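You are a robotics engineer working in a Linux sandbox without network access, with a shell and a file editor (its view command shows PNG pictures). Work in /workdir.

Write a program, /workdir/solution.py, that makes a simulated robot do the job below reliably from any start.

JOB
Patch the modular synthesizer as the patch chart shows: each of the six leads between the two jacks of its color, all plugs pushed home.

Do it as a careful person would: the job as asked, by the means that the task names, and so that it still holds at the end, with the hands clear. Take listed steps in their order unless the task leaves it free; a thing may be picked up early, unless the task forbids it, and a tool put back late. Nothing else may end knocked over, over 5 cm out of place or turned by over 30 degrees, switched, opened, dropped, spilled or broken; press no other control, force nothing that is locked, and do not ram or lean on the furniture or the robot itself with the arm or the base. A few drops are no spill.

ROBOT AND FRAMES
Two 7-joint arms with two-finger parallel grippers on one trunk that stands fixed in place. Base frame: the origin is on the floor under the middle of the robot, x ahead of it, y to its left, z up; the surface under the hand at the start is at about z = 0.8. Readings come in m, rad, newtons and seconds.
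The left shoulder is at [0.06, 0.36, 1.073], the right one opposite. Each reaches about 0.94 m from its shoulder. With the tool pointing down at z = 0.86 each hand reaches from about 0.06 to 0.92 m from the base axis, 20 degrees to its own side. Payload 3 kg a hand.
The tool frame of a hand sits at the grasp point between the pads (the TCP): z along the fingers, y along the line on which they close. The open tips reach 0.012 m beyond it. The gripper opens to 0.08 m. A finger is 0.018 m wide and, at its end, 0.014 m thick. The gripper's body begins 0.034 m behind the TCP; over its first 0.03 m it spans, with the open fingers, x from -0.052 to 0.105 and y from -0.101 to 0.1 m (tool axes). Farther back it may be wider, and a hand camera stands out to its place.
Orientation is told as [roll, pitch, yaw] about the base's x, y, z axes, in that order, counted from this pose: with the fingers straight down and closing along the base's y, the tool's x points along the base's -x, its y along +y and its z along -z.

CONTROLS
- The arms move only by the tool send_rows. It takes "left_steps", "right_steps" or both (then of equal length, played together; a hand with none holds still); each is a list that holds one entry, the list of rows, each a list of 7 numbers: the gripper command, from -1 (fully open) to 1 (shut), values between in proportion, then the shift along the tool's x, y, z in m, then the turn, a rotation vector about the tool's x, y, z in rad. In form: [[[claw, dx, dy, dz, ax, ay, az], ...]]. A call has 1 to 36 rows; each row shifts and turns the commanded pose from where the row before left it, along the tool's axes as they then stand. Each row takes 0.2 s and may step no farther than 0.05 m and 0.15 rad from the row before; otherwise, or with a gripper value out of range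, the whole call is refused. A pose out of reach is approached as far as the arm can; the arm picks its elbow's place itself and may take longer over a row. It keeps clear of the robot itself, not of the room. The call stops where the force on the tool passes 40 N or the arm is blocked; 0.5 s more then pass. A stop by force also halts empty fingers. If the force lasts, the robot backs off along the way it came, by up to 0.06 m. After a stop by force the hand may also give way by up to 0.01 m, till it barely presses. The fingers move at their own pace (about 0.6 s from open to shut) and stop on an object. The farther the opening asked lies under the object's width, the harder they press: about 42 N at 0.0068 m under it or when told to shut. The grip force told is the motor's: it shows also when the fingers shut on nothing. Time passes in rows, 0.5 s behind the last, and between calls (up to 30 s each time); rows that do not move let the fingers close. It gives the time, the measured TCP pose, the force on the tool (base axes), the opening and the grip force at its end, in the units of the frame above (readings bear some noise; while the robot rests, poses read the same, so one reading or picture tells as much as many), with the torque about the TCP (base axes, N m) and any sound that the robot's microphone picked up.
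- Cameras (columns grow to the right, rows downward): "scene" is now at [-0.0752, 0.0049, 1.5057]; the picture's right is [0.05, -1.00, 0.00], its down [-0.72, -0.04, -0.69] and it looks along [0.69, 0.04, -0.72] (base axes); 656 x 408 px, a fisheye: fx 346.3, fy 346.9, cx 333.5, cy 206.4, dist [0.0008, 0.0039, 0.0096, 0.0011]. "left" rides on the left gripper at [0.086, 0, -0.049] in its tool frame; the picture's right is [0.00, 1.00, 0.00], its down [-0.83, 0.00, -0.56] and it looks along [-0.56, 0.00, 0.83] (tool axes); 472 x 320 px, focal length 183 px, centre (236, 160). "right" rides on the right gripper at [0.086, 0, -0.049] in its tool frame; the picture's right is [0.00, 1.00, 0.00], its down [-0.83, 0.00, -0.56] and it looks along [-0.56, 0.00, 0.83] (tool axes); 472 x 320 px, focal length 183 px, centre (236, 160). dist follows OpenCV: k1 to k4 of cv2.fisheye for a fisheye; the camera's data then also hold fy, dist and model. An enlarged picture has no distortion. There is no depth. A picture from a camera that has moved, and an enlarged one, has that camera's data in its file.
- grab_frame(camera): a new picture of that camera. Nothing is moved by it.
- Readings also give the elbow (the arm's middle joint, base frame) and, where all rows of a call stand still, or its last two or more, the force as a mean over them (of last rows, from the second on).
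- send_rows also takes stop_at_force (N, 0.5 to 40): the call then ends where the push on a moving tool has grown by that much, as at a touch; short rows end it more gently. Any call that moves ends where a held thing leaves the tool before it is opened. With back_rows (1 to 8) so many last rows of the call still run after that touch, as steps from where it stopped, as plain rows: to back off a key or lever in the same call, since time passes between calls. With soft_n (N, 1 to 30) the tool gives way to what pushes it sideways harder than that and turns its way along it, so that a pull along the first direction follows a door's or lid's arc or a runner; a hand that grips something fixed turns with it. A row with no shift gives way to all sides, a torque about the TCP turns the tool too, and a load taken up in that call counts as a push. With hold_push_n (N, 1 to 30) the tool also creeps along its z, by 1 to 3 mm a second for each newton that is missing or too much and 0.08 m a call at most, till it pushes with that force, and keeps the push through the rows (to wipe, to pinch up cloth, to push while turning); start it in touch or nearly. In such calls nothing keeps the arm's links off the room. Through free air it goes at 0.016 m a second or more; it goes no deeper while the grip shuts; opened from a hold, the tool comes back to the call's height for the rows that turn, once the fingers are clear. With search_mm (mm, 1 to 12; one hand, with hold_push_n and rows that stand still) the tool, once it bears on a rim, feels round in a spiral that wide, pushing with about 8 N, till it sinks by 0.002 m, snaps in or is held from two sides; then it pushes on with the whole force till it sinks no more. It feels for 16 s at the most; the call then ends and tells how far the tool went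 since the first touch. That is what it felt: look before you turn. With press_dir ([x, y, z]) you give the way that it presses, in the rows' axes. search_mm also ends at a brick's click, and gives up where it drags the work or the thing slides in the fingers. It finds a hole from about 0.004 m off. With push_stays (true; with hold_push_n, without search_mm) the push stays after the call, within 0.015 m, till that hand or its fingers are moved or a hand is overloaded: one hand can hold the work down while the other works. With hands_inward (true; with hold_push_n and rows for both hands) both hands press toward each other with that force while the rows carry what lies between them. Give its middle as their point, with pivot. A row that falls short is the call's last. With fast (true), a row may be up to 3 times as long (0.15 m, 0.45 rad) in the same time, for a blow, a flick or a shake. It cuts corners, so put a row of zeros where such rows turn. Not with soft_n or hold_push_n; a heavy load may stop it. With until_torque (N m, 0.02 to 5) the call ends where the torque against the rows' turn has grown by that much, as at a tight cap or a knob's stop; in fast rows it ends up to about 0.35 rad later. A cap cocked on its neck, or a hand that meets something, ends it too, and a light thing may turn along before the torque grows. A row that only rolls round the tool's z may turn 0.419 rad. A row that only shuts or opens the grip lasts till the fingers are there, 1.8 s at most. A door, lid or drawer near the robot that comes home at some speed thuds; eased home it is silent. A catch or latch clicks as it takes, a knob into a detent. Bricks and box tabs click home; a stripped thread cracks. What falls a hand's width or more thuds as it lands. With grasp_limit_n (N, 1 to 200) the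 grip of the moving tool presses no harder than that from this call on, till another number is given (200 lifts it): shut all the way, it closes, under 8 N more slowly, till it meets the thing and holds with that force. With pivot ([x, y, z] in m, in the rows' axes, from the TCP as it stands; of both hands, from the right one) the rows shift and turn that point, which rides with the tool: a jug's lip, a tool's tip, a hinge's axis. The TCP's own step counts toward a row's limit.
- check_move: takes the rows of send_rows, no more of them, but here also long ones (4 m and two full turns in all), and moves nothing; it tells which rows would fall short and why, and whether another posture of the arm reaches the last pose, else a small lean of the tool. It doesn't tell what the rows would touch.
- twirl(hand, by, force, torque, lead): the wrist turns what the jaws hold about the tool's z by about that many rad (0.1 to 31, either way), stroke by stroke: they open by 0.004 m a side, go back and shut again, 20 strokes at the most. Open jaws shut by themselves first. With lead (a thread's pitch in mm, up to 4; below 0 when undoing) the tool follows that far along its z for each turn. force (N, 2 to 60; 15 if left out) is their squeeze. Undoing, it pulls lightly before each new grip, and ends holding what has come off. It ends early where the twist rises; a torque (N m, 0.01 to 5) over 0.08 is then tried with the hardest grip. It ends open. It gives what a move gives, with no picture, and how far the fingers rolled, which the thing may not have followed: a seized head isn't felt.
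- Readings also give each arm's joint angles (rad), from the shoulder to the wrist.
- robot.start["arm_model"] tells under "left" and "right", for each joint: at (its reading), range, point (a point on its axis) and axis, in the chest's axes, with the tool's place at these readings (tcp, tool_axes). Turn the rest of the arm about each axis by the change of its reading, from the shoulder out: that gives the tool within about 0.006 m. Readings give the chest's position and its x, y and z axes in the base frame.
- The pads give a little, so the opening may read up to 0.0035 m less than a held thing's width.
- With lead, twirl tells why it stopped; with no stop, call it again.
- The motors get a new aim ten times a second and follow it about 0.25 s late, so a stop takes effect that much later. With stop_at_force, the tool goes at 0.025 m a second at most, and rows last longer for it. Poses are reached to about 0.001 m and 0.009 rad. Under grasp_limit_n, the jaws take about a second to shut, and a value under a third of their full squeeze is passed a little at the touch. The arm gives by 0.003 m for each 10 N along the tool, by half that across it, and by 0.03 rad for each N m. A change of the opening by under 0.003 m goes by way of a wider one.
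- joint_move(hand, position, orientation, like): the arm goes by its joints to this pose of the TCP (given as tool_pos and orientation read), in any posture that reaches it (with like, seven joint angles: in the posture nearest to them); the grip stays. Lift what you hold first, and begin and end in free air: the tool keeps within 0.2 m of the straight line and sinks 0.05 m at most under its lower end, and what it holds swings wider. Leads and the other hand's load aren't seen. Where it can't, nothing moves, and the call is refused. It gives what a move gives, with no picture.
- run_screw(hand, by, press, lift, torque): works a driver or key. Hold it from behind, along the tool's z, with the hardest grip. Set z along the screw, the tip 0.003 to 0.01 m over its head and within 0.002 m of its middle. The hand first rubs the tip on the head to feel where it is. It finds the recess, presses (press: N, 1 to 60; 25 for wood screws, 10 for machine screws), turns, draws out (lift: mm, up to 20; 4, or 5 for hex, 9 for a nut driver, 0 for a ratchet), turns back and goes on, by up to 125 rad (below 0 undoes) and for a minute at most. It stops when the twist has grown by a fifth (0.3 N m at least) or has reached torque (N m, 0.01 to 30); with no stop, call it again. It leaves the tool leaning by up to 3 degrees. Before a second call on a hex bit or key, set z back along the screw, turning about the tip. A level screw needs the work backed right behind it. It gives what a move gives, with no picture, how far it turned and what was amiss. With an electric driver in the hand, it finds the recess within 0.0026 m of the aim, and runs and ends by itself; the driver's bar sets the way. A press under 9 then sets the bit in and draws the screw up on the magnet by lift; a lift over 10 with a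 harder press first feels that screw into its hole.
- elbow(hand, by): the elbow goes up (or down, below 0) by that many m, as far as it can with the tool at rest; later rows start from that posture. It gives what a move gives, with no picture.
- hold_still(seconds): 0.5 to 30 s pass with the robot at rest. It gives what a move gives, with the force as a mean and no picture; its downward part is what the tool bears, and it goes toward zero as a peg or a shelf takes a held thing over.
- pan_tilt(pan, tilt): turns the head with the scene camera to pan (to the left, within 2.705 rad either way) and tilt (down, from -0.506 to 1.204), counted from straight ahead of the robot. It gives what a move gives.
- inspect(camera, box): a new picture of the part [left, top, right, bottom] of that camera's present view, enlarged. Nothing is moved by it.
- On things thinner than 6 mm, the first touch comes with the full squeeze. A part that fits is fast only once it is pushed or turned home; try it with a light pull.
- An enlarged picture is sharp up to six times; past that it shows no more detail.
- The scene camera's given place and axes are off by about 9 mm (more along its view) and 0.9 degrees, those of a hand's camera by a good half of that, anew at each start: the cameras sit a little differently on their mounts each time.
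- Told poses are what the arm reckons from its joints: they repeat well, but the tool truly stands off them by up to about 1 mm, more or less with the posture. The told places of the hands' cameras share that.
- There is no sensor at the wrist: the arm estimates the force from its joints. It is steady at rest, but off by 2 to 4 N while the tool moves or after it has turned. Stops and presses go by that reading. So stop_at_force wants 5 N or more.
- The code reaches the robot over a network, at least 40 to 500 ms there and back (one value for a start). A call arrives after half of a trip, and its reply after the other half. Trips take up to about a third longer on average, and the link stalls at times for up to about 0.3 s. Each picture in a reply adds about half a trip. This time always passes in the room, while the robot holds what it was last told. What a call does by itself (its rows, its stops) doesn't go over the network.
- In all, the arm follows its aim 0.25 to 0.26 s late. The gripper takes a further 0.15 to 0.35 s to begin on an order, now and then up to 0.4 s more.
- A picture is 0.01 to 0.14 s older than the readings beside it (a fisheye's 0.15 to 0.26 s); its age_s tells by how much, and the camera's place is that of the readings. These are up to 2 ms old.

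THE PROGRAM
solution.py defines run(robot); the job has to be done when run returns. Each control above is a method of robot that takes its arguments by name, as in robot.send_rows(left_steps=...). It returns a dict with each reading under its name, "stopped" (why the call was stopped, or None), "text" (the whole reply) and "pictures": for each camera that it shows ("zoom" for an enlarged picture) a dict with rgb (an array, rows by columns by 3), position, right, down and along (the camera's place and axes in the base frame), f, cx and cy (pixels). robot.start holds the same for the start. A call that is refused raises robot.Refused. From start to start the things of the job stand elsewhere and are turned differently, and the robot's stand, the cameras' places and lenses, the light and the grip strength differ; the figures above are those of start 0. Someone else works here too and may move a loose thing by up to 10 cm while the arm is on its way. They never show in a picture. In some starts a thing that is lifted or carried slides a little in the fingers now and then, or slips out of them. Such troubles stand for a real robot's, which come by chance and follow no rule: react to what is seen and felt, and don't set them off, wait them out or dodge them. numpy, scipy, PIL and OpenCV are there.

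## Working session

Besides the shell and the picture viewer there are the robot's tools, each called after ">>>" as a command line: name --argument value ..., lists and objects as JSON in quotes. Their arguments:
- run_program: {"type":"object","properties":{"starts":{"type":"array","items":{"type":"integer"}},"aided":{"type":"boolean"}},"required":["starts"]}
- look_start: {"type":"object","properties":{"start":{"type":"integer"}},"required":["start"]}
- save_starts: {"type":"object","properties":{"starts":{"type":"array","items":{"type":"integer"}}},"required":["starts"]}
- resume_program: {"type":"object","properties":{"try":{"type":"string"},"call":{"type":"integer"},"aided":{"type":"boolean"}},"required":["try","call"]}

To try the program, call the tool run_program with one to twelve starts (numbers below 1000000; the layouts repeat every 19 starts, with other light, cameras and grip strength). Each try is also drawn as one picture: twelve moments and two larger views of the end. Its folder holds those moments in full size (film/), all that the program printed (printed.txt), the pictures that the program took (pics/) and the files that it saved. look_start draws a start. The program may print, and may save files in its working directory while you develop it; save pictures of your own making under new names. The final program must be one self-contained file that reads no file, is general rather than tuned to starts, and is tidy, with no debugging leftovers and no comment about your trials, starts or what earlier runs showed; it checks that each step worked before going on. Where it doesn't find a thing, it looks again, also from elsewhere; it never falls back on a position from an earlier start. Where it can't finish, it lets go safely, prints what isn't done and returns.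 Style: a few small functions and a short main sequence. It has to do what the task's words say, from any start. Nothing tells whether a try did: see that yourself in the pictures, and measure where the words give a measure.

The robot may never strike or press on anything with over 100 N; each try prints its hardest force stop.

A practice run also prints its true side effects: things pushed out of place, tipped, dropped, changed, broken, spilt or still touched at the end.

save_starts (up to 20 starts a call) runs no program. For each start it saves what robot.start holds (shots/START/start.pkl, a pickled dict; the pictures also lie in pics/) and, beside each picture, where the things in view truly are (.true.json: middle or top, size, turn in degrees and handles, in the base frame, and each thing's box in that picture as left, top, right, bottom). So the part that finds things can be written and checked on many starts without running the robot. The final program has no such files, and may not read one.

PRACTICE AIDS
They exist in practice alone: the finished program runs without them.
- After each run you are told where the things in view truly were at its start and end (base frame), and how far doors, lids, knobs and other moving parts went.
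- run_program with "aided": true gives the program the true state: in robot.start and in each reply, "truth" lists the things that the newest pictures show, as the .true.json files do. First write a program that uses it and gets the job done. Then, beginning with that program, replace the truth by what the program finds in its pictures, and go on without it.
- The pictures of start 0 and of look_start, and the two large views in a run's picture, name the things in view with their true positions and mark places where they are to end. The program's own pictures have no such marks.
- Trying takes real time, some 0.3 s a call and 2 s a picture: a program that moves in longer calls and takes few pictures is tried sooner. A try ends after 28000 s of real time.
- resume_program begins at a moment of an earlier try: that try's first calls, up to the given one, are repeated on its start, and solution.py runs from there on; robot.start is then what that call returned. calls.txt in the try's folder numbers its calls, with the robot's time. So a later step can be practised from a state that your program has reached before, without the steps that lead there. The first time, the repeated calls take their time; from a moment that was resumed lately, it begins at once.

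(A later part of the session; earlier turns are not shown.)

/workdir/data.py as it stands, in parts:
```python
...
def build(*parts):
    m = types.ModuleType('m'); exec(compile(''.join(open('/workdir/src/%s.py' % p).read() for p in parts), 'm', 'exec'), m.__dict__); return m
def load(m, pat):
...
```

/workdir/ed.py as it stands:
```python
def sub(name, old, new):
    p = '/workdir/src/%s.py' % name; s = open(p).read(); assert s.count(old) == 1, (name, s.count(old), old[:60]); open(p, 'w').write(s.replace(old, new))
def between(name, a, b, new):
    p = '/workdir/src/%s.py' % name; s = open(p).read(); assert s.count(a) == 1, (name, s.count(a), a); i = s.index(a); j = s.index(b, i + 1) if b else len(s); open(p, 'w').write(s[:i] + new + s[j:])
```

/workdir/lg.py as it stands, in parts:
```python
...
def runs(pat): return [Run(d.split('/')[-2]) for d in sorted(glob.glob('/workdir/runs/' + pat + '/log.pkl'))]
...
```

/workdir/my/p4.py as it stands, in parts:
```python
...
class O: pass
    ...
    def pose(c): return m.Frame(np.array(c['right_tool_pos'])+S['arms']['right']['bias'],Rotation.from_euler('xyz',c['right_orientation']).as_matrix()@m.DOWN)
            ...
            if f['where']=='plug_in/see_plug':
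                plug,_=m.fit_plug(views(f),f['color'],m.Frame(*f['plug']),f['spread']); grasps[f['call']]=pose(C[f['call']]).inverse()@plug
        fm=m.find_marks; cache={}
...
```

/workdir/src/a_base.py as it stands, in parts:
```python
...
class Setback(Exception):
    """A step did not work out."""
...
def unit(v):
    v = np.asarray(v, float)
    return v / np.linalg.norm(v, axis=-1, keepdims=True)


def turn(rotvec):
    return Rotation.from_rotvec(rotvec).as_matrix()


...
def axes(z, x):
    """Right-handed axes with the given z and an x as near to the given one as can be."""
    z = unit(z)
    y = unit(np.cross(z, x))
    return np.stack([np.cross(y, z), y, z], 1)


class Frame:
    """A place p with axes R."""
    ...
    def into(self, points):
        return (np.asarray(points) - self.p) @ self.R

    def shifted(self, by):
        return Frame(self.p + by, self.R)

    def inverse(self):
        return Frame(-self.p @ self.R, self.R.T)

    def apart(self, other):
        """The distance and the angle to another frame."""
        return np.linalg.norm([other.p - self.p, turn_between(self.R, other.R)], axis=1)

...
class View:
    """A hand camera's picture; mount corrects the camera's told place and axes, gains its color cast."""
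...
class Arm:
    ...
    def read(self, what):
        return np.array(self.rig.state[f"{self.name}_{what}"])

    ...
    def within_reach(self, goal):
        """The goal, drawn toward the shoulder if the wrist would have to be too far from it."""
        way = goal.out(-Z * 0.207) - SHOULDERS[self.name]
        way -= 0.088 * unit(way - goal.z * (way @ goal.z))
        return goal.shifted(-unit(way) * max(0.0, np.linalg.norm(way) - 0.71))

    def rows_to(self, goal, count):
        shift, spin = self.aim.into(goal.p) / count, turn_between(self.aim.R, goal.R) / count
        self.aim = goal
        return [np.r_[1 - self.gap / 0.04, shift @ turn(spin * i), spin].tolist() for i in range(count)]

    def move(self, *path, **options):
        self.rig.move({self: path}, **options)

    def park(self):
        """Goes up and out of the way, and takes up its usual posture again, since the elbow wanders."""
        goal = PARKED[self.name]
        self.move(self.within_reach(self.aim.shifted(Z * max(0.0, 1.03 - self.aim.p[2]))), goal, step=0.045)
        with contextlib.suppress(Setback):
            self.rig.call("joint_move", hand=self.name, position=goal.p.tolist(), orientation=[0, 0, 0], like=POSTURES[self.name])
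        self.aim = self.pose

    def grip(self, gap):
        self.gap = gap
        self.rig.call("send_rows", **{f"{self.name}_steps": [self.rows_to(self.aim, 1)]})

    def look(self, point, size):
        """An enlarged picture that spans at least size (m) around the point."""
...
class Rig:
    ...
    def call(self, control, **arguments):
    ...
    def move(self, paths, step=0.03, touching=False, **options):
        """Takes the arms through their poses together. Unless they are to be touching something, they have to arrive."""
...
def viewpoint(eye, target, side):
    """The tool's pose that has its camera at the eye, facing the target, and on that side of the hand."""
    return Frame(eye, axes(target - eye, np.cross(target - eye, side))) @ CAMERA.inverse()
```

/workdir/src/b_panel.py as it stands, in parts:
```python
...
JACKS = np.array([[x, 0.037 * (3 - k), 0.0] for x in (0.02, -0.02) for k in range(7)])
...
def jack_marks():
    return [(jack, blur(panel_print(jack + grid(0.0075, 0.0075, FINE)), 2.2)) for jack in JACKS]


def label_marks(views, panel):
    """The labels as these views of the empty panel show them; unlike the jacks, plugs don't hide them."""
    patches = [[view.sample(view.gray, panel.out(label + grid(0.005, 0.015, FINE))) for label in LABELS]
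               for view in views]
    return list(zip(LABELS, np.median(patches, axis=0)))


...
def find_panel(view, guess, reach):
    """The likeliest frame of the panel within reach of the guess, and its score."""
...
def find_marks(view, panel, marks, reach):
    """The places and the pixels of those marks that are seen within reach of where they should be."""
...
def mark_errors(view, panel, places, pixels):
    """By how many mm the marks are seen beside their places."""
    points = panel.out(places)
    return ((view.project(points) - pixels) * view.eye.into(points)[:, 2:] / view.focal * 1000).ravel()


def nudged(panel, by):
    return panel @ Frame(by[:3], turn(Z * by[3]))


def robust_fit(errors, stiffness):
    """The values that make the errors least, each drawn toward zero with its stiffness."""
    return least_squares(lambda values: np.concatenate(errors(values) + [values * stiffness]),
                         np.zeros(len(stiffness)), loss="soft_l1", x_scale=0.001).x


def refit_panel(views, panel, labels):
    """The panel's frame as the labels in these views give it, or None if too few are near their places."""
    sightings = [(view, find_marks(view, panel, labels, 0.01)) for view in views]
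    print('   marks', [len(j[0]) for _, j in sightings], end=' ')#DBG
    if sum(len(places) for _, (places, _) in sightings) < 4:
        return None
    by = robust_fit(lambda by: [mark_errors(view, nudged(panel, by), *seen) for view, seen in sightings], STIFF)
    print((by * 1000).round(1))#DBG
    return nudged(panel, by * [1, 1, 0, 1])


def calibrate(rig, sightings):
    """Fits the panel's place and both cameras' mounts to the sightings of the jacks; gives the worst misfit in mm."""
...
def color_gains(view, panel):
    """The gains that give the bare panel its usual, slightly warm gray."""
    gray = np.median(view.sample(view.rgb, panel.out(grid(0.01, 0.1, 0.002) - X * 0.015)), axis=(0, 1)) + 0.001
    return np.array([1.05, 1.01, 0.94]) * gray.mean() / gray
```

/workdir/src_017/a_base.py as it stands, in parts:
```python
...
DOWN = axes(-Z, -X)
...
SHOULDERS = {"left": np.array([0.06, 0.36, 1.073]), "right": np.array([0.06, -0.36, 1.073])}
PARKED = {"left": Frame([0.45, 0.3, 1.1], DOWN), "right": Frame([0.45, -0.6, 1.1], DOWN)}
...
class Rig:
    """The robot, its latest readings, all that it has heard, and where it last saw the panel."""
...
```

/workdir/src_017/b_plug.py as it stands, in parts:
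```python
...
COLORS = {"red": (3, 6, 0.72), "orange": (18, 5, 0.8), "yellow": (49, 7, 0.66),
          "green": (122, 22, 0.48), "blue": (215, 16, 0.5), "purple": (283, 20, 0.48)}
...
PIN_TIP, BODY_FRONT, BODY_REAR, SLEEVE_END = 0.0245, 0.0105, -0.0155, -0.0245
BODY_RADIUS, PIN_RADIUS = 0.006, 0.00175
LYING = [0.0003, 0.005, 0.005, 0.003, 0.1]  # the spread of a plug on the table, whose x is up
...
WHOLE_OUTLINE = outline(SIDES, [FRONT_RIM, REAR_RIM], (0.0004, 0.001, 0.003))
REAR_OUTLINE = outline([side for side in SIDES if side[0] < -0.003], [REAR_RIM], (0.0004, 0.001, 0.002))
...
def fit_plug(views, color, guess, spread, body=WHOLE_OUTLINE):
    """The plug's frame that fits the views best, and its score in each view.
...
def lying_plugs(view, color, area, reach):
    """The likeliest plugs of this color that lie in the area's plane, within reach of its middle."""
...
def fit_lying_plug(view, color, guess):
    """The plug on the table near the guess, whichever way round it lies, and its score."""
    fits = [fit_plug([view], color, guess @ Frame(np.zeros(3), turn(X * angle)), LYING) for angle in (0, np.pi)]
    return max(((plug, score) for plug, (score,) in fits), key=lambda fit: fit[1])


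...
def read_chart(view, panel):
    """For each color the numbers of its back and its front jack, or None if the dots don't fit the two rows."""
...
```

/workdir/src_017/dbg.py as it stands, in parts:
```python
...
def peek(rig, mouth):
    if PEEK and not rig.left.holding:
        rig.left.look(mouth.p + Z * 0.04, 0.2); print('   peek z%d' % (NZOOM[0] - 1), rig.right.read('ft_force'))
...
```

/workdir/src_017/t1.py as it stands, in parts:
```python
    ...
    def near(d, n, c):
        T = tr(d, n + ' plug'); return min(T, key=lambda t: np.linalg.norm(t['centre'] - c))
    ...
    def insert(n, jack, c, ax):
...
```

```bash
cd /workdir && sed -i "s/pose(C\[f\['call'\]\])/pose(C[f['call']-2])/" my/p4.py && time python my/p4.py
```

```text
017_start21 [14, 14, 14, 14, 14, 12, 14, 14, 14, 7, 14, 8, 14]
 seq [-0.18  1.42  3.19 -1.73  0.07  1.84] [ 1.09 -2.49  4.51 -2.05 -2.61  0.05] 
 joint [ 0.1   1.47  3.26 -1.58 -0.56  1.46] [ 1.13 -2.69  4.57 -2.45 -2.39 -0.04] [ 0.06  0.16 -0.07] 0.175227738388772 0.4419633508320518
017_start57 [14, 14, 14, 14, 14, 8, 14, 14, 14, 7, 14, 8, 13]
 seq [-4.83  1.09 -7.1   2.92 -2.46  0.31] [ 1.21 -4.49  7.9   3.5   4.65  6.31] 
 joint [-5.22  0.33 -7.59  0.81 -1.42  0.61] [ 0.56 -3.88  7.    5.32  5.21  6.01] [-0.58 -0.17  0.37] 0.1051022596991884 0.7081390945181469
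017_start63 [14, 14, 14, 14, 14, 8, 14, 14, 14, 7, 14, 8, 14]
 seq [ 9.76  1.62  3.26  1.78 -3.13 -2.42] [ 4.43 -1.29  1.17  1.21  4.83 -3.73] 
 joint [ 9.75  2.    2.78  2.57 -3.13 -1.61] [ 4.74 -0.72  0.76  1.99  3.76 -3.73] [-0.04 -0.    0.52] 0.16048157029319793 0.16169556651784117
017_start70 [14, 14, 14, 14, 14, 10, 14, 14, 14, 7, 14, 9, 14]
 seq [ -3.06  -4.31   1.63 -10.79  -4.77  -0.19] [-2.37 -2.6   4.64  1.05 -1.54 -1.19] 
 joint [-2.3  -4.1   2.43 -9.87 -6.65 -1.07] [-2.04 -3.65  5.63 -0.71 -1.08 -1.03] [ 0.43  0.39 -0.76] 0.24499550514086332 0.8521442456461759
('joint', (500, 500, 1000, 100), 0) mean [  0.06   0.34 -13.48] rms [0.47 0.58] max 1.48
('joint', (500, 1500, 200, 100), 0) mean [  0.11   0.09 -13.48] rms [0.47 0.47] max 1.41
('joint', (200, 200, 200, 100), 0) mean [  0.11   0.1  -13.48] rms [0.47 0.55] max 1.54
('joint', (500, 2500, 200, 300), 0) mean [  0.11   0.08 -13.48] rms [0.46 0.47] max 1.39
('seq', (500, 500, 1000, 100), 0) mean [  0.11   0.31 -13.49] rms [0.48 0.56] max 2.07
('seq', (500, 1500, 200, 100), 0) mean [  0.14   0.16 -13.49] rms [0.52 0.38] max 1.85
('seq', (200, 200, 200, 100), 0) mean [  0.16   0.06 -13.49] rms [0.48 0.72] max 2.05
('seq', (500, 2500, 200, 300), 0) mean [  0.13   0.14 -13.49] rms [0.51 0.37] max 1.81
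('joint', (500, 500, 1000, 100), 1) mean [  0.34   0.02 -14.19] rms [0.65 0.57] max 1.52
('joint', (500, 1500, 200, 100), 1) mean [  0.33   0.08 -14.19] rms [0.65 0.51] max 1.55
('joint', (200, 200, 200, 100), 1) mean [  0.36  -0.05 -14.19] rms [0.67 0.6 ] max 1.56
('joint', (500, 2500, 200, 300), 1) mean [  0.31   0.13 -14.19] rms [0.63 0.5 ] max 1.56
('seq', (500, 500, 1000, 100), 1) mean [  0.3   -0.01 -14.16] rms [0.67 0.61] max 1.72
('seq', (500, 1500, 200, 100), 1) mean [  0.3    0.03 -14.16] rms [0.67 0.57] max 1.76
('seq', (200, 200, 200, 100), 1) mean [  0.33  -0.08 -14.16] rms [0.69 0.65] max 1.78
('seq', (500, 2500, 200, 300), 1) mean [  0.29   0.06 -14.16] rms [0.66 0.54] max 1.77
real	1m25.304s
user	1m8.578s
sys	0m2.689s
```

```bash
cd /workdir && python - <<'E'
from ed import *
sub('b_panel','''    by = robust_fit(lambda by: [mark_errors(view, nudged(panel, by), *seen) for view, seen in sightings], STIFF)
''','''    by = robust_fit(lambda by: [mark_errors(view, nudged(panel, by), *seen) for view, seen in sightings],
                    [500, 1500, 200, 100])
''')
E
cat > my/p5.py <<'E'
import sys, json; sys.path.insert(0,'/workdir')
from lg import *
from data import build
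m=build('a_base','b_panel','b_plug'); m.print=lambda *a,**k:None
np.set_printoptions(precision=1)
def pic(r,n):
    d=json.load(open(r.zooms[n][:-3]+'json')); d['rgb']=cv2.imread(r.zooms[n])[...,::-1]; return d
chart=dict(red=[0, 9], yellow=[1, 7], green=[2, 10], blue=[4, 12], orange=[5, 13], purple=[6, 11]); col={j:c for c,js in chart.items() for j in js}
rng=np.random.default_rng(0)
for r in runs('017_*'):
    print(r.name); labels=pickle.load(open('/workdir/my/lab_%s.pk'%r.name,'rb'))
    cs=[c for c in r.log['calls'] if c['control']=='inspect' and 'watch_panel' in c['where']]
    for c in cs[4:]:
        S=r.log['states'][max(k for k in r.log['states'] if k<c['n'])]; A=S['arms']['right']; P=m.Frame(*S['panel'])
        V=m.View(pic(r,c['zoom']),np.array(A['mount']),A['gains'])
        F,sc=m.find_panel(V,m.nudged(P,np.r_[rng.uniform(-.07,.07,2),0,rng.uniform(-.2,.2)]),0.13)
        N=m.refit_panel([V],F,labels); n=len(m.find_marks(V,F,labels,0.01)[0])
        out=''
        for j in sorted(col):
            seat=(N or P)@m.Frame(m.JACKS[j]+m.Z*m.BODY_FRONT,m.DOWN)
            plug,(s,)=m.fit_plug([V],col[j],seat,[0.0003,0.001,0.004,0.01,0.02])
            out+=' %s%2d/%+.1f'%(' ' if j in S['plugged'] else '*',s*100,(plug.p-seat.p)[2]*1000)
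        print('z%d %.2f n%2d'%(c['zoom'],sc,n),N and (P.into(N.p)*1000)[:2],out)
E
time python my/p5.py
```

```text
017_start21
z119 0.55 n17 [ 0.5 -0.4]  * 9/-6.9  62/-1.6 * 6/-8.0  73/-0.3  76/-0.9  64/+0.4  79/+0.2 * 7/+6.4 * 7/+6.6  72/+2.6  79/+1.7  78/+0.7
z143 0.48 n14 [ 0.8 -0.1]  * 9/-7.4  63/-0.7  62/+1.7  72/-1.3  74/-0.3  64/+1.1  80/+0.1 * 7/+6.2  69/+1.2  67/+2.0  80/+1.6  77/+0.9
z167 0.44 n13 [-1.5  0.1]   49/+0.2  64/-1.2  28/+1.2  72/-0.9  73/+0.0  62/+0.1  77/+1.0  48/+1.4  66/+1.5  67/+1.8  79/+1.8  77/+0.7
z168 0.47 n13 [-1.3 -0.3]   21/+1.1  36/-0.2  19/+0.6  61/-0.9  60/-1.8  34/+2.0  66/+1.6  29/+4.4  51/+3.8  50/+3.4  61/+3.9  59/+1.9
z169 0.43 n 9 [-1.8  0.3]   52/-0.3  40/+0.7  74/-0.3  49/-0.7  39/-0.5  44/-0.7  81/+1.3  58/+2.9  71/+0.4  67/+1.4  67/+0.1  67/+0.6
z170 0.46 n 9 [-1.5  0.1]   34/-0.5  25/-1.7  52/-1.0  39/+0.3  22/-0.2  42/-0.4  67/+3.0  32/+5.1  54/+1.2  49/+3.0  49/+1.9  51/+1.4
z171 0.43 n13 [-1.1 -0. ]   39/+0.1  69/-0.5  68/-0.5  73/-0.3  27/+0.1  67/+0.9  71/+1.3  54/+1.3  78/+0.3  76/+1.8  73/+1.4  72/+0.3
z172 0.43 n 7 [-0.7 -0. ]   24/-6.4  41/-4.6  55/-1.1  34/+0.1  27/-2.7  33/-7.3  56/+0.8  26/-3.3  56/+1.5  49/+3.9  54/+3.1  44/+1.4
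017_start57
z117 0.54 n17 [0.6 0.3]  * 9/-6.4  66/-1.8 * 7/-6.1  73/-0.6  80/-0.4  75/-1.0  83/-0.2 * 7/+5.6 * 7/+6.4  72/+2.4  83/+0.8  79/+0.6
z142 0.48 n16 [0.5 0.3]  * 9/-6.6  73/-0.6  65/-0.3  75/-1.3  73/+0.2  75/-0.7  84/+0.0 * 7/+5.7  72/-0.0  75/+2.1  81/+0.9  79/+0.1
z166 0.45 n12 [-2.5  0.6]   59/-0.7  73/-1.2  36/+1.8  75/-1.6  68/+0.6  64/-0.8  85/+1.0  56/+1.4  72/+0.8  72/+1.7  81/+1.3  79/-0.4
z167 0.48 n14 [-2.7  0.6]   38/+1.7  56/-3.0  29/+1.0  52/-1.6  49/+3.4  37/+0.5  71/+2.2  45/+4.0  58/+3.4  61/+5.3  67/+4.5  65/+2.6
z168 0.45 n10 [-2.9  0.4]   67/-0.2  45/-0.3  76/+0.4  47/-1.2  41/-0.7  44/-1.2  84/+1.0  73/+1.7  80/+0.6  73/+1.2  75/+1.1  70/-0.2
z169 0.43 n13 [-2.1  0.1]   55/-0.0  72/-1.5  66/-0.5  81/-1.6  46/+0.4  54/-0.0  77/-1.2  63/+1.7  81/-0.2  83/+1.3  85/+0.1  81/-0.4
z170 0.43 n10 [-3.   0.8]   53/+2.0  51/-2.5  61/+1.4  56/-1.5  22/+3.1  60/-2.3  59/-0.6  48/+2.4  63/+3.2  62/+4.9  67/+4.7  59/+0.9
017_start63
z95 0.58 n14 [-1.   0.2]  * 7/+6.2 * 7/-8.1 * 8/-6.0  54/+0.7  43/-0.1  66/-0.3 * 6/+5.6 * 7/+6.4 * 7/+6.1  68/+1.7  72/+1.2  73/+0.8
z120 0.53 n16 [-0.3  0.5]  *10/-6.9  70/-0.5 * 7/-7.9  77/-1.2  78/-0.1  53/-0.5  82/+0.3 * 8/+6.7 * 8/+6.6  76/+2.1  87/+0.6  82/+0.4
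z145 0.50 n14 [0.1 0.4]  * 9/-7.2  66/-0.5  62/+4.4  75/-0.3  80/-0.5  48/+0.4  83/-0.2 *12/-12.3  72/+1.5  73/+3.1  85/+1.8  83/+0.9
z146 0.48 n11 [0.1 0. ]  * 6/+5.0  74/+0.7  80/+0.6  53/-0.4  44/+0.5  63/+0.3  83/+1.1 * 7/+6.6  76/+1.2  70/+1.9  72/+1.8  74/+0.7
z169 0.46 n11 [0.4 0.2]   59/+0.1  65/-1.0  27/-0.2  72/-0.3  74/-0.8  47/+0.1  79/-0.2  49/+2.7  72/+0.9  73/+2.4  83/+1.1  82/+0.7
z170 0.42 n10 [0.9 0.2]   73/+0.2  66/+0.6  77/+0.0  56/-0.3  38/+2.0  67/-0.9  83/+1.1  75/+2.0  74/+0.2  68/+2.1  72/+0.8  72/+0.3
z171 0.47 n10 [1.  0.1]   46/-0.6  29/-3.0  64/+0.9  35/+0.7  40/+0.9  24/-1.8  69/+2.8  40/+5.3  62/+2.2  52/+4.4  56/+2.5  55/+3.1
z172 0.44 n12 [-0.1  0.3]   48/-0.7  69/-1.1  58/-0.3  50/-0.9  37/-0.4  68/-0.7  77/-0.6  57/+2.1  82/+0.5  83/+1.9  83/+0.5  78/+0.4
z173 0.45 n11 [0.5 0. ]   51/+0.6  46/-3.6  52/+0.5  23/-3.0  34/+1.1  50/-0.9  64/-0.8  46/+5.2  68/+2.0  64/+3.3  66/+2.1  60/-0.3
z174 0.43 n12 [0.3 0.1]   75/+0.8  74/-0.4  61/+0.7  61/+0.0  70/+0.1  67/-0.3  83/+1.2  58/+3.6  68/+0.8  69/+2.0  75/+1.7  76/+0.6
z175 0.42 n13 [0.5 0.4]   52/+0.8  50/-1.9  51/-0.1  57/-0.3  53/+0.4  40/-6.4  72/+2.1  40/+6.0  55/+3.2  53/+5.0  58/+2.0  57/+1.4
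017_start70
z115 0.52 n17 [ 1.2 -0.4]  * 9/-6.1  77/+0.3 * 6/-7.1  75/+0.1  63/+2.0  73/+0.8  85/+1.4 * 6/+5.9 * 6/+6.2  67/+2.5  75/+1.9  69/+1.6
z140 0.44 n13 [ 0.9 -0.1]  * 9/-5.8  75/+0.3  70/+1.8  75/+0.3  59/+1.3  73/+0.8  83/+1.2 * 6/+6.1  63/+0.9  65/+3.1  73/+2.4  69/+1.7
z141 0.46 n12 [ 0.8 -0.3]  * 2/-5.4  55/-0.3  59/+2.4  58/+2.1  53/+0.9  31/+3.0  66/+3.6 * 3/+5.9  39/+1.1  36/+4.6  48/+6.1  51/+2.2
z142 0.43 n10 [1.2 0.4]  * 5/-1.1  76/+0.9  73/+1.4  54/+1.3  36/+1.1  51/-0.4  85/+0.9 * 6/+5.9  69/+0.9  67/+2.5  67/+0.7  64/+1.8
z143 0.47 n 7 [1.2 0.4]  * 3/-3.5  62/+0.2  51/+1.1  39/+1.2  19/-1.0  36/-2.3  66/+2.9 * 1/+3.5  45/+1.0  43/+2.1  41/+1.8  40/+4.4
z144 0.46 n12 [ 0.9 -0.6]  * 9/-6.7  68/-0.8  65/+0.5  74/+0.2  28/+1.7  50/+1.0  76/+0.6 * 5/+6.3  73/+1.3  74/+3.1  77/+2.1  70/+1.2
z167 0.39 n11 [-1.7  1. ]   49/-7.6  76/+0.2  36/+3.5  74/+0.3  66/+1.6  69/+1.1  84/+2.3  45/+1.4  64/+0.8  64/+2.9  71/+2.6  70/+1.8
z168 0.41 n11 [-1.7  1.1]   23/+4.0  62/-0.1  24/+2.4  61/+1.3  43/+0.4  29/+3.8  67/+3.9  31/+5.4  45/+1.2  37/+3.4  50/+5.4  50/+1.1
real	1m31.360s
user	1m19.282s
sys	0m5.879s
```

```bash
cd /workdir && ls shots | head -30 | tr '\n' ' '; ls shots/0 shots/0/pics 2>/dev/null | head -20; python - <<'E'
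import json,glob,numpy as np
np.set_printoptions(precision=3,suppress=True,linewidth=200)
for s in range(19):
    fs=glob.glob('/workdir/shots/%d/**/*.true.json'%s,recursive=True)
    T={}
    for f in fs:
        d=json.load(open(f)); d=d if isinstance(d,list) else d.get('things',d)
        for t in d:
            p=t.get('middle') or t.get('top')
            T[(t['name'],tuple(p))]=t
    sy=[(k[1],t.get('turn_deg',t.get('turn'))) for k,t in T.items() if 'synth' in k[0]]
    P=np.array(sorted(k[1][:2] for k in T if k[0].endswith(' plug')))
    far=P[P[:,1]>P[:,1].mean()]; near=P[P[:,1]<P[:,1].mean()]
    print(s,sy[:1],'x',far[:,0],'y',far[:,1].min(),far[:,1].max(),near[:,1].min())
E
grep -n -B3 -A8 "SETBACK" runs/017_start63/printed.txt | cut -c1-220
```

```text
0 1 10 11 12 13 14 15 16 17 18 2 3 4 5 6 7 8 9 shots/0:
pics
start.pkl

shots/0/pics:
000_left.json
000_left.png
000_left.true.json
000_right.json
000_right.png
000_right.true.json
000_scene.json
000_scene.png
000_scene.true.json
62-   fit pick_up/find_lying_plug/fit_lying_plug orange z43 [-0.   1.5 -4.9] [ 0.  -7.1] [0.26]
63-   fit pick_up orange z44 [ 0.1 -0.3 -0.3] [-0.  -0.4] [0.94]
64-   #140 pick_up/take send_rows ["stopped in row 11 (left hand): the force on the tool changed by as much as was asked; the commanded pose now lies on the row's lin"]
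65:SETBACK the hand missed the plug
66--- pick_up orange #143 t 230.1
67-   fit pick_up/find_lying_plug/fit_lying_plug orange z46 [ 0.1 -0.3 -0.6] [0.  2.7] [1.06]
68-   fit pick_up/find_lying_plug/fit_lying_plug orange z46 [-0.   0.4  5.7] [0.  2.8] [0.88]
69-   fit pick_up/find_lying_plug/fit_lying_plug orange z47 [ 0.1  1.2 -0.2] [0.  3.1] [1.02]
70-   fit pick_up/find_lying_plug/fit_lying_plug orange z47 [ 0.  -0.9  5.1] [-0.   2.8] [0.87]
71-   fit pick_up/find_lying_plug/fit_lying_plug orange z48 [-0.1  0.9 -3.2] [0.  3.4] [0.48]
72-   fit pick_up/find_lying_plug/fit_lying_plug orange z48 [-0.  -0.8 12.1] [ 0.  -1.8] [0.46]
73-   fit pick_up/find_lying_plug/fit_lying_plug orange z49 [ -0.1   1.7 -11.8] [ 0.  -2.6] [0.23]Traceback (most recent call last):
  File "<stdin>", line 10, in <module>
TypeError: 'NoneType' object is not iterable
```

```bash
cd /workdir && python -c "
import json;d=json.load(open('shots/0/pics/000_scene.true.json'));d=d if isinstance(d,list) else d['things'];print([t for t in d if 'synth' in t['name'] or t['name']=='red plug'][:2])"; python lg.py c 017_start63 136 142 left;  python lg.py c 017_start63 150 160 left; python - <<'E'
from lg import *
for r in runs('017_*'):
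    print([ (round(c['left_tool_pos'][2],4), bool(c['stopped']),c['left_ft_force'][2]) for c,p in zip(r.log['calls'][1:],r.log['calls']) if c['where']=='pick_up/take' and p['where']!='pick_up/take'])
E
```

```text
[{'name': 'red plug', 'centre': [0.65, 0.263, 0.806], 'size': [0.012, 0.012, 0.049], 'yaw': -176.0, 'tilt': 90, 'foot_top_z': [0.8, 0.812]}, {'name': 'red plug', 'centre': [0.667, -0.016, 0.806], 'size': [0.012, 0.012, 0.049], 'yaw': -176.0, 'tilt': 90, 'foot_top_z': [0.8, 0.812]}]
137 221.0 pick_up send_ l [0.692 0.105 0.854] F[-0.8, -0.6, 0.0] g0.018 q[ 0.1  0.7  0.4  1.7 -0.3  0.8 -1. ]
140 225.9 pick_up/take send_ l [0.692 0.105 0.82 ] F[0.9, 0.3, -0.3] g0.018 q[ 0.1  0.8  0.4  1.7 -0.4  0.8 -1. ]
141 226.8 pick_up/take send_ l [0.692 0.105 0.82 ] F[0.6, 1.2, -1.4] g0.018 q[ 0.1  0.8  0.4  1.7 -0.4  0.8 -1. ]
142 228.3 pick_up/take send_ l [0.692 0.106 0.853] F[-0.7, 1.5, 0.7] g0.018 q[ 0.1  0.7  0.4  1.7 -0.3  0.8 -1. ]
151 243.3 pick_up send_ l [0.693 0.106 0.854] F[1.3, -2.3, 1.4] g0.0172 q[ 0.1  0.7  0.3  1.7 -0.3  0.8 -1.1]
154 248.0 pick_up/take send_ l [0.692 0.105 0.813] F[0.6, -0.4, 2.4] g0.0172 q[ 0.1  0.8  0.3  1.6 -0.3  0.8 -1. ]
155 249.3 pick_up/take send_ l [0.692 0.105 0.813] F[0.3, -0.6, 1.9] g0.0104 q[ 0.1  0.8  0.3  1.7 -0.3  0.8 -1. ]
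156 252.5 pick_up send_ l [ 0.689 -0.014  1.084] F[-1.7, 3.6, -0.4] g0.0104 q[-0.1  0.5  0.6  1.5  0.2  0.9 -1.2]
157 254.0 catch_with_right send_ l [ 0.712 -0.079  1.142] F[-2.7, 1.3, 0.7] g0.0104 q[ 0.1  0.7  0.6  1.1  0.1  1.1 -1. ]
158 256.6 catch_with_right/catch send_ l [ 0.712 -0.079  1.143] F[-1.2, 2.9, 0.6] g0.0104 q[ 0.1  0.7  0.6  1.1  0.1  1.1 -1. ]
[(0.8125, False, 1.3), (0.8127, False, 2.2), (0.8125, False, 3.8), (0.8128, False, 1.7), (0.8126, False, 3.1), (0.8125, False, 1.6)]
[(0.8134, False, 0.8), (0.8128, False, 1.1), (0.8124, False, 0.2), (0.8124, False, 0.5), (0.8128, False, 1.8), (0.8126, False, 0.0)]
[(0.8128, False, 1.0), (0.8203, True, -0.3), (0.8127, False, 2.4), (0.8175, False, 0.6), (0.8128, False, 2.8), (0.8127, False, 0.0), (0.8127, False, 0.8)]
[(0.8139, False, 0.9), (0.812, False, -1.0), (0.8146, False, -0.7), (0.8138, False, 2.6), (0.8123, False, 0.4), (0.8128, False, 0.2)]
```

```bash
cd /workdir && python - <<'E'
import json,glob,numpy as np
np.set_printoptions(precision=3,suppress=True,linewidth=200)
for s in range(19):
    T={}
    for f in glob.glob('/workdir/shots/%d/pics/*.true.json'%s):
        d=json.load(open(f)); d=d if isinstance(d,list) else d.get('things',d)
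        for t in d:
            if 'centre' in t: T[(t['name'],tuple(t['centre']))]=t
    sy=[(k[1][:2],t.get('yaw')) for k,t in T.items() if 'synth' in k[0]]
    P=np.array(sorted(k[1][:2] for k in T if k[0].endswith(' plug')))
    far=P[P[:,1]>P[:,1].mean()]; near=P[P[:,1]<P[:,1].mean()]
    print(s,sy[:1],'x',far[:,0],'y',far[:,1].min(),far[:,1].max(),near[:,1].min())
E
python lg.py z 017_start63 2 1 44 50
```

```text
0 [] x [0.587 0.617 0.65  0.705 0.754] y 0.261 0.275 -0.018
1 [] x [0.553 0.594 0.631 0.66  0.699] y 0.254 0.295 -0.025
2 [] x [0.547 0.588 0.624 0.66  0.694] y 0.299 0.325 0.02
3 [] x [0.587 0.619 0.675 0.71  0.742] y 0.168 0.202 -0.111
4 [] x [0.554 0.591 0.626 0.657 0.696] y 0.176 0.219 -0.102
5 [] x [0.531 0.576 0.605 0.663 0.702] y 0.192 0.21 -0.087
6 [] x [0.634 0.691 0.722 0.762 0.798] y 0.089 0.144 -0.189
7 [] x [0.576 0.629 0.683 0.71  0.754] y 0.154 0.187 -0.125
8 [] x [0.557 0.588 0.621 0.666 0.696] y 0.215 0.249 -0.064
9 [] x [0.588 0.625 0.659 0.71  0.746] y 0.142 0.194 -0.137
10 [] x [0.609 0.646 0.674 0.71  0.749] y 0.256 0.303 -0.023
11 [] x [0.597 0.628 0.663 0.703 0.753] y 0.133 0.183 -0.146
12 [] x [0.546 0.58  0.618 0.663 0.697] y 0.254 0.3 -0.025
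13 [] x [0.535 0.575 0.622 0.658 0.696] y 0.14 0.189 -0.139
14 [] x [0.635 0.668 0.7   0.762 0.792] y 0.155 0.182 -0.124
15 [] x [0.553 0.584 0.63  0.664 0.696] y 0.21 0.256 -0.069
16 [] x [0.653 0.691 0.726 0.758 0.788] y 0.126 0.204 -0.153
17 [] x [0.649 0.68  0.715 0.763 0.796] y 0.09 0.155 -0.189
18 [] x [0.579 0.644 0.677 0.715 0.814] y 0.264 0.298 -0.015
```

View /workdir/my/a.png

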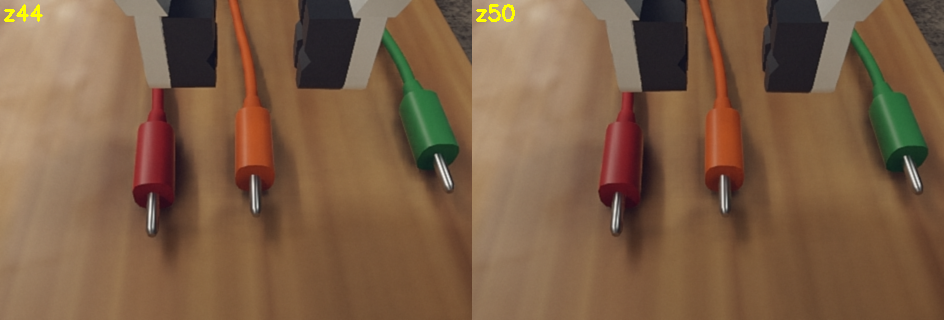

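```bash
cd /workdir && cat > src/c_survey.py <<'E'
# ---------------------------------------------------------------- looking around

TABLE, PANEL_HEIGHT = 0.8, 0.04
# Where each camera is calibrated from: its eye, how far left of the panel's middle it aims, and its side of the hand.
SURVEY = {
    "right": [([-0.06, 0.0, 0.24], 0.0, [-1, 0, 0]), ([-0.07, 0.1, 0.24], 0.0, [-1, 0.7, 0]),
              ([-0.07, 0.05, 0.29], 0.0, [0, 1, 0]), ([-0.07, -0.1, 0.24], 0.0, [-1, -0.7, 0]),
              ([-0.07, -0.05, 0.29], 0.0, [0, -1, 0]), ([-0.17, 0.0, 0.18], 0.0, [-1, 0, 0]),
              ([-0.1, 0.0, 0.14], 0.0, [-1, 0, 0])],
    "left": [([-0.07, 0.27, 0.25], 0.0, [0, 1, 0]), ([-0.15, 0.2, 0.25], 0.0, [-1, 1, 0]),
             ([-0.25, 0.1, 0.25], 0.0, [-1, 0.3, 0]), ([-0.15, 0.22, 0.25], 0.0, [-1, -0.5, 0]),
             ([-0.13, 0.21, 0.13], 0.09, [-1, 1, 0]), ([-0.07, 0.26, 0.13], 0.09, [-0.3, 1, 0])],
}


def search_panel(rig):
    for place in ((0.65, -0.25), (0.58, -0.4), (0.62, -0.05)):
        area = Frame([*place, TABLE + PANEL_HEIGHT])
        rig.move({rig.right: [viewpoint(area.p + [-0.1, 0, 0.31], area.p, -X)], rig.left: [PARKED["left"]]})
        panel, score = find_panel(rig.right.look(area.p, 1.0), area, 0.25)
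        print('panel score', score)#DBG
        if score > 0.45:
            return panel
    raise Setback("the synthesizer is not in sight")


def sight_jacks(rig, arm, sightings):
    """Calibrates the arm's camera on the empty jacks."""
    gains = []
    for eye, aside, side in SURVEY[arm.name]:
        target = rig.panel.p + Y * aside
        arm.move(arm.within_reach(viewpoint(rig.panel.p + eye, target, side)))
        view = arm.look(target, 0.3 - 1.5 * aside)
        places, pixels = find_marks(view, rig.panel, jack_marks(), 0.015)
        if len(places) >= 4:
            sightings.append((arm, view.picture, (places, pixels)))
            gains.append(color_gains(view, rig.panel))
            if calibrate(rig, sightings) > 3:
                raise Setback("the jacks are no longer where they were")
    if len(gains) < len(SURVEY[arm.name]) - 1:
        raise Setback("too few jacks are in sight")
    arm.gains = arm.gains * np.median(gains, axis=0)


def look_at_chart(rig):
    target = rig.panel.out([0.15, 0, 0.08])
    for eye in ([-0.17, 0, 0.2], [-0.15, 0.06, 0.16], [-0.2, -0.06, 0.24]):
        rig.right.move(viewpoint(rig.panel.out(eye), target, -X))
        if chart := read_chart(rig.right.look(target, 0.35), rig.panel):
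            return chart
    raise Setback("the chart can't be read")


def survey(rig):
    """Finds the panel, calibrates both hand cameras on it, and reads the chart."""
    rig.panel, sightings = search_panel(rig), []
    sight_jacks(rig, rig.right, sightings)
    rig.labels = label_marks([View(picture, arm.mount) for arm, picture, _ in sightings], rig.panel)
    chart = look_at_chart(rig)
    rig.right.park()
    sight_jacks(rig, rig.left, sightings)
    rig.chart = chart


def upright(rig, place, yaw=0.0):
    """The frame of a plug at this place over the panel, with its pin down and its x to the front."""
    return rig.panel @ Frame(place, turn(Z * yaw) @ DOWN)


def from_left(rig, place, pitch=45):
    """The left hand's pose at this place over the panel, with its fingers pointing to the right and down."""
    fingers = turn(X * np.radians(pitch)) @ -Y
    return rig.left.within_reach(rig.panel @ Frame(place, axes(fingers, Y)))


def watch_panel(rig, aside):
    """Finds the panel anew from the front, for it slides easily, and gives the view of it."""
    right, left = rig.right, rig.left
    for eye, size in (([-0.17, aside, 0.2], 0.24), ([-0.14, aside, 0.23], 0.45)):
        paths = {right: [viewpoint(rig.panel.out(eye), rig.panel.out(Y * aside / 2), -X)]}
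        if left.holding:
            paths[left] = [from_left(rig, [-0.08, aside + 0.2, 0.18])]
        rig.move(paths)
        view = right.look(rig.panel.p, size)
        if panel := refit_panel([view], find_panel(view, rig.panel, 0.13)[0], rig.labels):
            rig.panel = panel
            return view
    raise Setback("the synthesizer is not in sight")


def track_panel(rig, jack, arms):
    """Makes sure, from where these hands are, that the panel is still in its place around the jack."""
    views = [arm.look(rig.panel.out(Y * (JACKS[jack][1] + 0.05 * (arm is rig.left))), 0.11) for arm in arms]
    if not (panel := refit_panel(views, rig.panel, rig.labels)):
        raise Setback("the synthesizer is no longer where it was")
    rig.panel = panel


def check_plugs(rig):
    """Sees which plugs still stand in their jacks. Once a pop was heard, one that stands high is no longer home."""
    colors = {jack: color for color, jacks in rig.chart.items() for jack in jacks}
    found = {}
    for aside in (0.02, -0.09, 0.1):
        view = watch_panel(rig, aside)
        for jack in [jack for jack in rig.plugged if not found.get(jack)]:
            seat = upright(rig, JACKS[jack] + Z * BODY_FRONT)
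            plug, (score,) = fit_plug([view], colors[jack], seat, [0.0003, 0.001, 0.004, 0.01, 0.02])
            if score > 0.35:
                found[jack] = plug.p[2] - seat.p[2] < 0.0035 or "pop" not in rig.heard
        if all(map(found.get, rig.plugged)):
            break
    rig.plugged = {jack: home and rig.plugged[jack] for jack, home in found.items()}


def see_plug(arms, color, guess, spread, least, body=WHOLE_OUTLINE):
    """The plug near the guess, as the cameras of these arms see it; least is the score that it must have."""
    views = [arm.look(guess.p, 0.07 + 6 * spread[2]) for arm in arms]
    plug, scores = fit_plug(views, color, guess, spread, body)
    if scores.clip(0).prod() < least ** len(arms):
        raise Setback(f"the {color} plug is not where it was expected")
    return plug


def find_lying_plug(rig, color):
    """A plug of this color on the table, by preference one whose pin points away from the synthesizer."""
    left = rig.left
    left.gap = 0.08
    for offset in ((0.07, 0.36), (0.0, 0.28), (0.15, 0.3), (0.07, 0.5)):
        area = Frame([*rig.panel.p[:2] + offset, TABLE + BODY_RADIUS])
        left.move(left.within_reach(viewpoint(area.p + [-0.15, 0, 0.33], area.p, -X)))
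        fits = [fit_lying_plug(left.look(guess.p, 0.1), color, guess)
                for guess in lying_plugs(left.look(area.p, 0.5), color, area, 0.28)]
        if plugs := [plug for plug, score in fits if score > 0.62]:
            return max(plugs, key=lambda plug: plug.z @ [-0.3, 1, 0])
    raise Setback(f"the {color} lead is not in sight")


E
cat > src/d_steps.py <<'E'
# ---------------------------------------------------------------- handling a lead

def hold(lean, along, across):
    """A held plug in the tool's frame: its lean from the fingers, and how far its middle lies beyond the TCP."""
    R = turn(Y * np.radians(lean))
    return Frame(R @ [-across, 0, along], R)


CROSS_HOLD, SIDE_HOLD, REAR_HOLD = hold(90, -0.01, 0.007), hold(48, 0.0105, 0.003), hold(12, 0.0155, 0.0)
# In the panel's frame: where a lead's free end hangs to be caught, and the lane in front of the standing leads.
STATION, LANE = np.array([0.03, 0.22, 0.09]), -0.065


def take(arm, plug, grasp, via):
    """Closes the hand on the plug, coming by way of a point in the tool's frame."""
    start, gap, goal = arm.aim, arm.gap, plug @ grasp.inverse()
    arm.move(goal @ Frame(via), goal, step=0.004, stop_at_force=12, touching=True)
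    if arm.pose.apart(goal)[0] < 0.006:
        arm.grip(0)
    if not 0.008 < arm.read("finger_gap") < 0.014:
        arm.grip(gap)
        arm.move(start, step=0.01)
        raise Setback("the hand missed the plug")
    arm.grasp = arm.pose.inverse() @ plug


def from_above(arm, plug):
    """A lying plug's frame and the grasp for it, with the hand leaning no more than it must to reach that far."""
    for lean in np.arange(0, 0.25, 0.02):
        rolled = Frame(plug.p, axes(plug.z, Z + lean * unit(SHOULDERS[arm.name] - plug.p)))
        grasp = CROSS_HOLD.shifted(Z * 0.023 * lean)
        hand = rolled @ grasp.inverse()
        if arm.within_reach(hand).apart(hand)[0] < 0.002:
            break
    return rolled, grasp


def lifting_way(arm, low):
    """The poses that raise a lead from the table without dragging it across its neighbours."""
    return [arm.within_reach(low.shifted(Z * up - low.x * back)) for up, back in ((0.12, 0.03), (0.27, 0.12))]


def pick_up(rig, color):
    """The left hand lifts the lead by one plug. Its fingers come down beside the thin pin, then make room."""
    left = rig.left
    guess = find_lying_plug(rig, color)
    plug, grasp = from_above(left, guess)
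    left.gap = 0.02
    left.move(*(left.within_reach(plug.shifted(Z * height) @ grasp.inverse()) for height in (0.15, 0.04)))
    plug, grasp = from_above(left, see_plug([left], color, guess, LYING, 0.55))
    left.grip(0.008)
    left.move(*(plug @ Frame([height, 0, 0.013]) @ grasp.inverse() for height in (0.016, 0.003)),
              step=0.004, stop_at_force=12, touching=True)
    left.grip(0.019)
    take(left, plug, grasp, -Z * 0.002)
    rig.spot = left.aim
    halfway, high = lifting_way(left, rig.spot)
    left.move(halfway, left.within_reach(Frame(high.p, from_left(rig, STATION, 60).R)))


def lay_down(rig, arm):
    """Lays the lead that hangs from this hand where the last one was picked up."""
    low = arm.within_reach(rig.spot.shifted(Z * (arm.grasp.out(Z * PIN_TIP)[2] - 0.002)))
    arm.move(arm.raised(1.13), *reversed(lifting_way(arm, low)), step=0.02)
    arm.move(low, stop_at_force=12, touching=True)
    arm.grip(0.02)
    arm.park()


def catch(rig, color):
    """The right hand takes the plug that hangs from the left one."""
    right, left = rig.right, rig.left
    left.move(from_left(rig, STATION + [0, 0.09, 0.212], 60))
    plug, right.gap = upright(rig, STATION), 0.06
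    for distance, spread in [(0.085, 0.015)] + 3 * [(0.045, 0.004)]:
        right.move(plug.shifted(plug.x * distance) @ SIDE_HOLD.inverse())
        guess, plug = plug, see_plug([right, left], color, plug, [spread, spread, spread, 0.05, 0.05], 0.45)
        if distance < 0.05 and plug.apart(guess)[0] < 0.003:
            break
    take(right, plug, SIDE_HOLD, SIDE_HOLD.x * 0.01)
    left.move(from_left(rig, rig.panel.into(right.aim.p) + [0, 0.16, 0.14]))


def room_in_front(rig, jack, yaw=0.0):
    """How near to a standing plug the way passes that leads from the jack to the front at this angle."""
    offsets = JACKS[list(rig.plugged)] - JACKS[jack]
    return abs(offsets[offsets[:, 0] < 0] @ turn(Z * yaw) @ Y).min(initial=1.0)


def way_in(rig, jack):
    """A plug's frame with its pin at the jack's mouth, and the way out to the lane: level where there is room."""
    level = [(yaw, 0.0) for yaw in (0.0, -0.7, 0.7) if room_in_front(rig, jack, yaw) > 0.025]
    yaw, rise = level[0] if level else (-0.43, 0.04)
    mouth = upright(rig, JACKS[jack] + Z * PIN_TIP, yaw)
    return mouth, mouth.x * (LANE - JACKS[jack][0]) / (mouth.x @ rig.panel.x) + Z * rise


def carry(rig, jack):
    """Takes the right hand along the lane and down to the start of its way in, with the left hand beside it."""
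    right, left, hand = rig.right, rig.left, rig.right.grasp.inverse()
    mouth, way = way_in(rig, jack)
    places = [np.array([LANE, rig.panel.into(point)[1], 0.085]) for point in (right.aim.p, mouth.p + way)]
    beside = [from_left(rig, place + [0, 0.2, 0.06]) for place in places]
    rig.move({right: [upright(rig, place) @ hand for place in places], left: beside})
    track_panel(rig, jack, [left])
    mouth, way = way_in(rig, jack)
    rig.move({right: [mouth.shifted(way + Z * 0.02) @ hand], left: [from_left(rig, JACKS[jack] + [-0.04, 0.195, 0.1])]})


def push_home(rig, mouth):
    """Sets the right hand's plug into the jack below it and pushes; tells whether it snapped in."""
    right, snaps = rig.right, rig.heard.count("snap")

    def depth(hand):
        return mouth.into((hand @ right.grasp).p)[2]

    right.move(*(mouth.shifted(Z * height) @ right.grasp.inverse() for height in (0.003, -0.008)),
               step=0.002, stop_at_force=8, touching=True)
    if right.holding and depth(right.pose) < 0.004:
        rig.call("send_rows", right_steps=[right.rows_to(right.aim, 3)], hold_push_n=14, search_mm=4,
                 press_dir=right.grasp.z.tolist())
        right.aim = right.pose
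    if depth(right.pose) < 0.004:
        right.move(right.aim.shifted(Z * 0.008), step=0.003)
        raise Setback("the pin did not find the jack")
    for goal in (0.021, 0.025):  # deeper than the jack, since the arm gives way
        right.move(right.aim.shifted(Z * (depth(right.aim) - goal)), step=0.003, touching=True)
        print('   pushed', mouth.into((right.pose @ right.grasp).p) * 1000, right.read('ft_force'))#DBG
        if home := rig.heard.count("snap") > snaps:
            break
    right.move(right.pose.shifted(Z * 0.0005), touching=True)
    return home


def back_out(rig, way):
    """Draws the right hand out toward the front, for a cable would catch on it if it rose."""
    above = rig.right.aim.shifted(Z * 0.02)
    rig.right.move(above.shifted(unit(way) * 0.015), above.shifted(way), step=0.006)


def plug_in(rig, color, jack):
    """The right hand brings its plug in low from the front, so that standing loops bend away behind it."""
    right, left = rig.right, rig.left
    carry(rig, jack)
    plug = see_plug([right, left], color, right.pose @ right.grasp, [0.003, 0.001, 0.003, 0.06, 0.01], 0.33)
    right.grasp = right.pose.inverse() @ plug
    mouth, way = way_in(rig, jack)
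    try:
        right.move(*(mouth.shifted(way * part + Z * 0.005) @ right.grasp.inverse() for part in (1, 0)), step=0.006)
        track_panel(rig, jack, [right, left])
        rig.plugged[jack] = push_home(rig, way_in(rig, jack)[0])
        right.grip(0.016)
    finally:
        back_out(rig, way)
        peek(rig, mouth)#DBG


def hand_over(rig, color, jack):
    """The right hand takes the left hand's plug from behind; the lead's other end is in this jack."""
    right, left = rig.right, rig.left
    place = [-0.1, JACKS[jack] @ [-0.7, 1, 0] + 0.097, 0.1]
    offer = left.within_reach(rig.panel @ Frame(place, axes([-0.35, 0.35, -0.85], Y)) @ left.grasp.inverse())
    guess = offer @ left.grasp @ Frame(np.zeros(3), turn(-Z * np.pi / 2))
    ready = guess @ REAR_HOLD.inverse() @ Frame([0.04, 0, -0.03])
    right.gap = 0.024
    rig.move({left: [offer, offer], right: [ready.shifted(rig.panel.R @ [-0.03, -0.1, 0.03]), ready]})
    plug = see_plug([right], color, guess, [0.0002, 0.003, 0.003, 0.003, 0.06], 0.4, REAR_OUTLINE)
    overlap = max(0.0, 0.0105 - plug.into(left.pose.p)[2])  # how far the left fingers would be in the way
    print('   overlap', round(overlap * 1000, 1))#DBG
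    take(right, plug, REAR_HOLD @ Frame(Z * overlap), [0.015, 0, -0.002])
    left.grip(0.03)
    clear = left.aim @ Frame(-Z * 0.06)
    left.move(clear, clear.shifted(rig.panel.y * 0.1 + Z * 0.03), step=0.02)


def unplug(rig, jack):
    """The right hand draws the plug out of this jack."""
    right = rig.right
    right.gap, right.grasp = 0.017, REAR_HOLD
    carry(rig, jack)
    mouth, way = way_in(rig, jack)
    right.move(*(mouth.shifted(by + Z * 0.006) @ REAR_HOLD.inverse() for by in (way, unit(way) * 0.015)), step=0.006)
    sunk = PIN_TIP - BODY_FRONT if rig.plugged[jack] else 0.009
    try:
        take(right, mouth.shifted(-Z * sunk), REAR_HOLD, [0.002, 0, -0.006])
        peek(rig, mouth)#DBG
        right.move(right.aim.shifted(Z * 0.02), step=0.002)
        del rig.plugged[jack]
    finally:
        back_out(rig, way)
        peek(rig, mouth)#DBG


E
cat > src/e_main.py <<'E'
# ---------------------------------------------------------------- the job

def advance(rig, color):
    """Takes the next step with this lead, as the hands and the jacks now hold it."""
    jacks, left, right = rig.chart[color], rig.left.holding, rig.right.holding
    filled = sorted(rig.plugged.keys() & jacks, key=rig.plugged.get)
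    # The right-hand jack comes first, unless plugs in front of it leave no room for the leaning hand.
    free = sorted(jacks - rig.plugged.keys(), key=lambda jack: (room_in_front(rig, jack) < 0.1, JACKS[jack][1]))
    if right and (left or filled):
        plug_in(rig, color, free[0])
    elif left and filled:
        hand_over(rig, color, filled[0])
    elif left:
        catch(rig, color)
    elif right:
        rig.left.park()
        lay_down(rig, rig.right)
    elif filled:
        unplug(rig, filled[0])
    else:
        pick_up(rig, color)


def step_back(rig):
    """Raises both hands a little, and takes the right one out to the front."""
    right, left = rig.right, rig.left
    out = right.aim.shifted(rig.panel.x * min(0, LANE - 0.03 - rig.panel.into(right.aim.p)[0]) + Z * 0.04)
    rig.move({right: [out], left: [left.raised(left.aim.p[2] + 0.04)]}, step=0.01, touching=True)


def unpatched(rig):
    """The leads that are still to be done, from right to left, and those that begin in the back row early."""
    colors = [color for color, jacks in rig.chart.items() if not all(map(rig.plugged.get, jacks))]
    return sorted(colors, key=lambda color: min(JACKS[rig.chart[color]], key=lambda jack: jack[1]) @ [-2.3, 1, 0])


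def patch(rig, color):
    """Plugs in both ends of the lead, going on after up to three setbacks."""
    setbacks = 0
    for _ in range(12):
        if not attempt(advance, rig, color):
            setbacks += 1
            step_back(rig)
            if rig.right.holding:
                if not rig.left.holding:
                    rig.left.park()
                watch_panel(rig, 0.0)
        if color not in unpatched(rig) or setbacks > 3:
            break


def let_go(rig, color):
    """Empties and parks both hands. A lead that no jack holds is laid back on the table."""
    holders = [arm for arm in (rig.left, rig.right) if arm.holding]
    if len(holders) == 2:
        carry(rig, 0)
    for arm in reversed(holders):
        if arm is holders[0] and not rig.plugged.keys() & rig.chart[color]:
            attempt(lay_down, rig, arm)
        arm.grip(0.03)
    step_back(rig)


def attempt(step, *arguments):
    """Tells whether the step worked."""
    try:
        step(*arguments)
    except Setback as setback:
        print(f"Setback: {setback}.")
        return False
    return True


def run(robot):
    rig, tried = Rig(robot), []
    for _ in range(3):
        if attempt(survey, rig):
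            break
    while rig.chart:
        rig.park()
        attempt(check_plugs, rig)
        color = next((color for color in unpatched(rig) if tried.count(color) < 3), None)
        if color is None:
            break
        tried.append(color)
        attempt(patch, rig, color)
        let_go(rig, color)
    rig.park()
    if undone := unpatched(rig) if rig.chart else COLORS:
        print("Not done: these leads are not patched:", ", ".join(undone))
E
```

```text
(no output)
```

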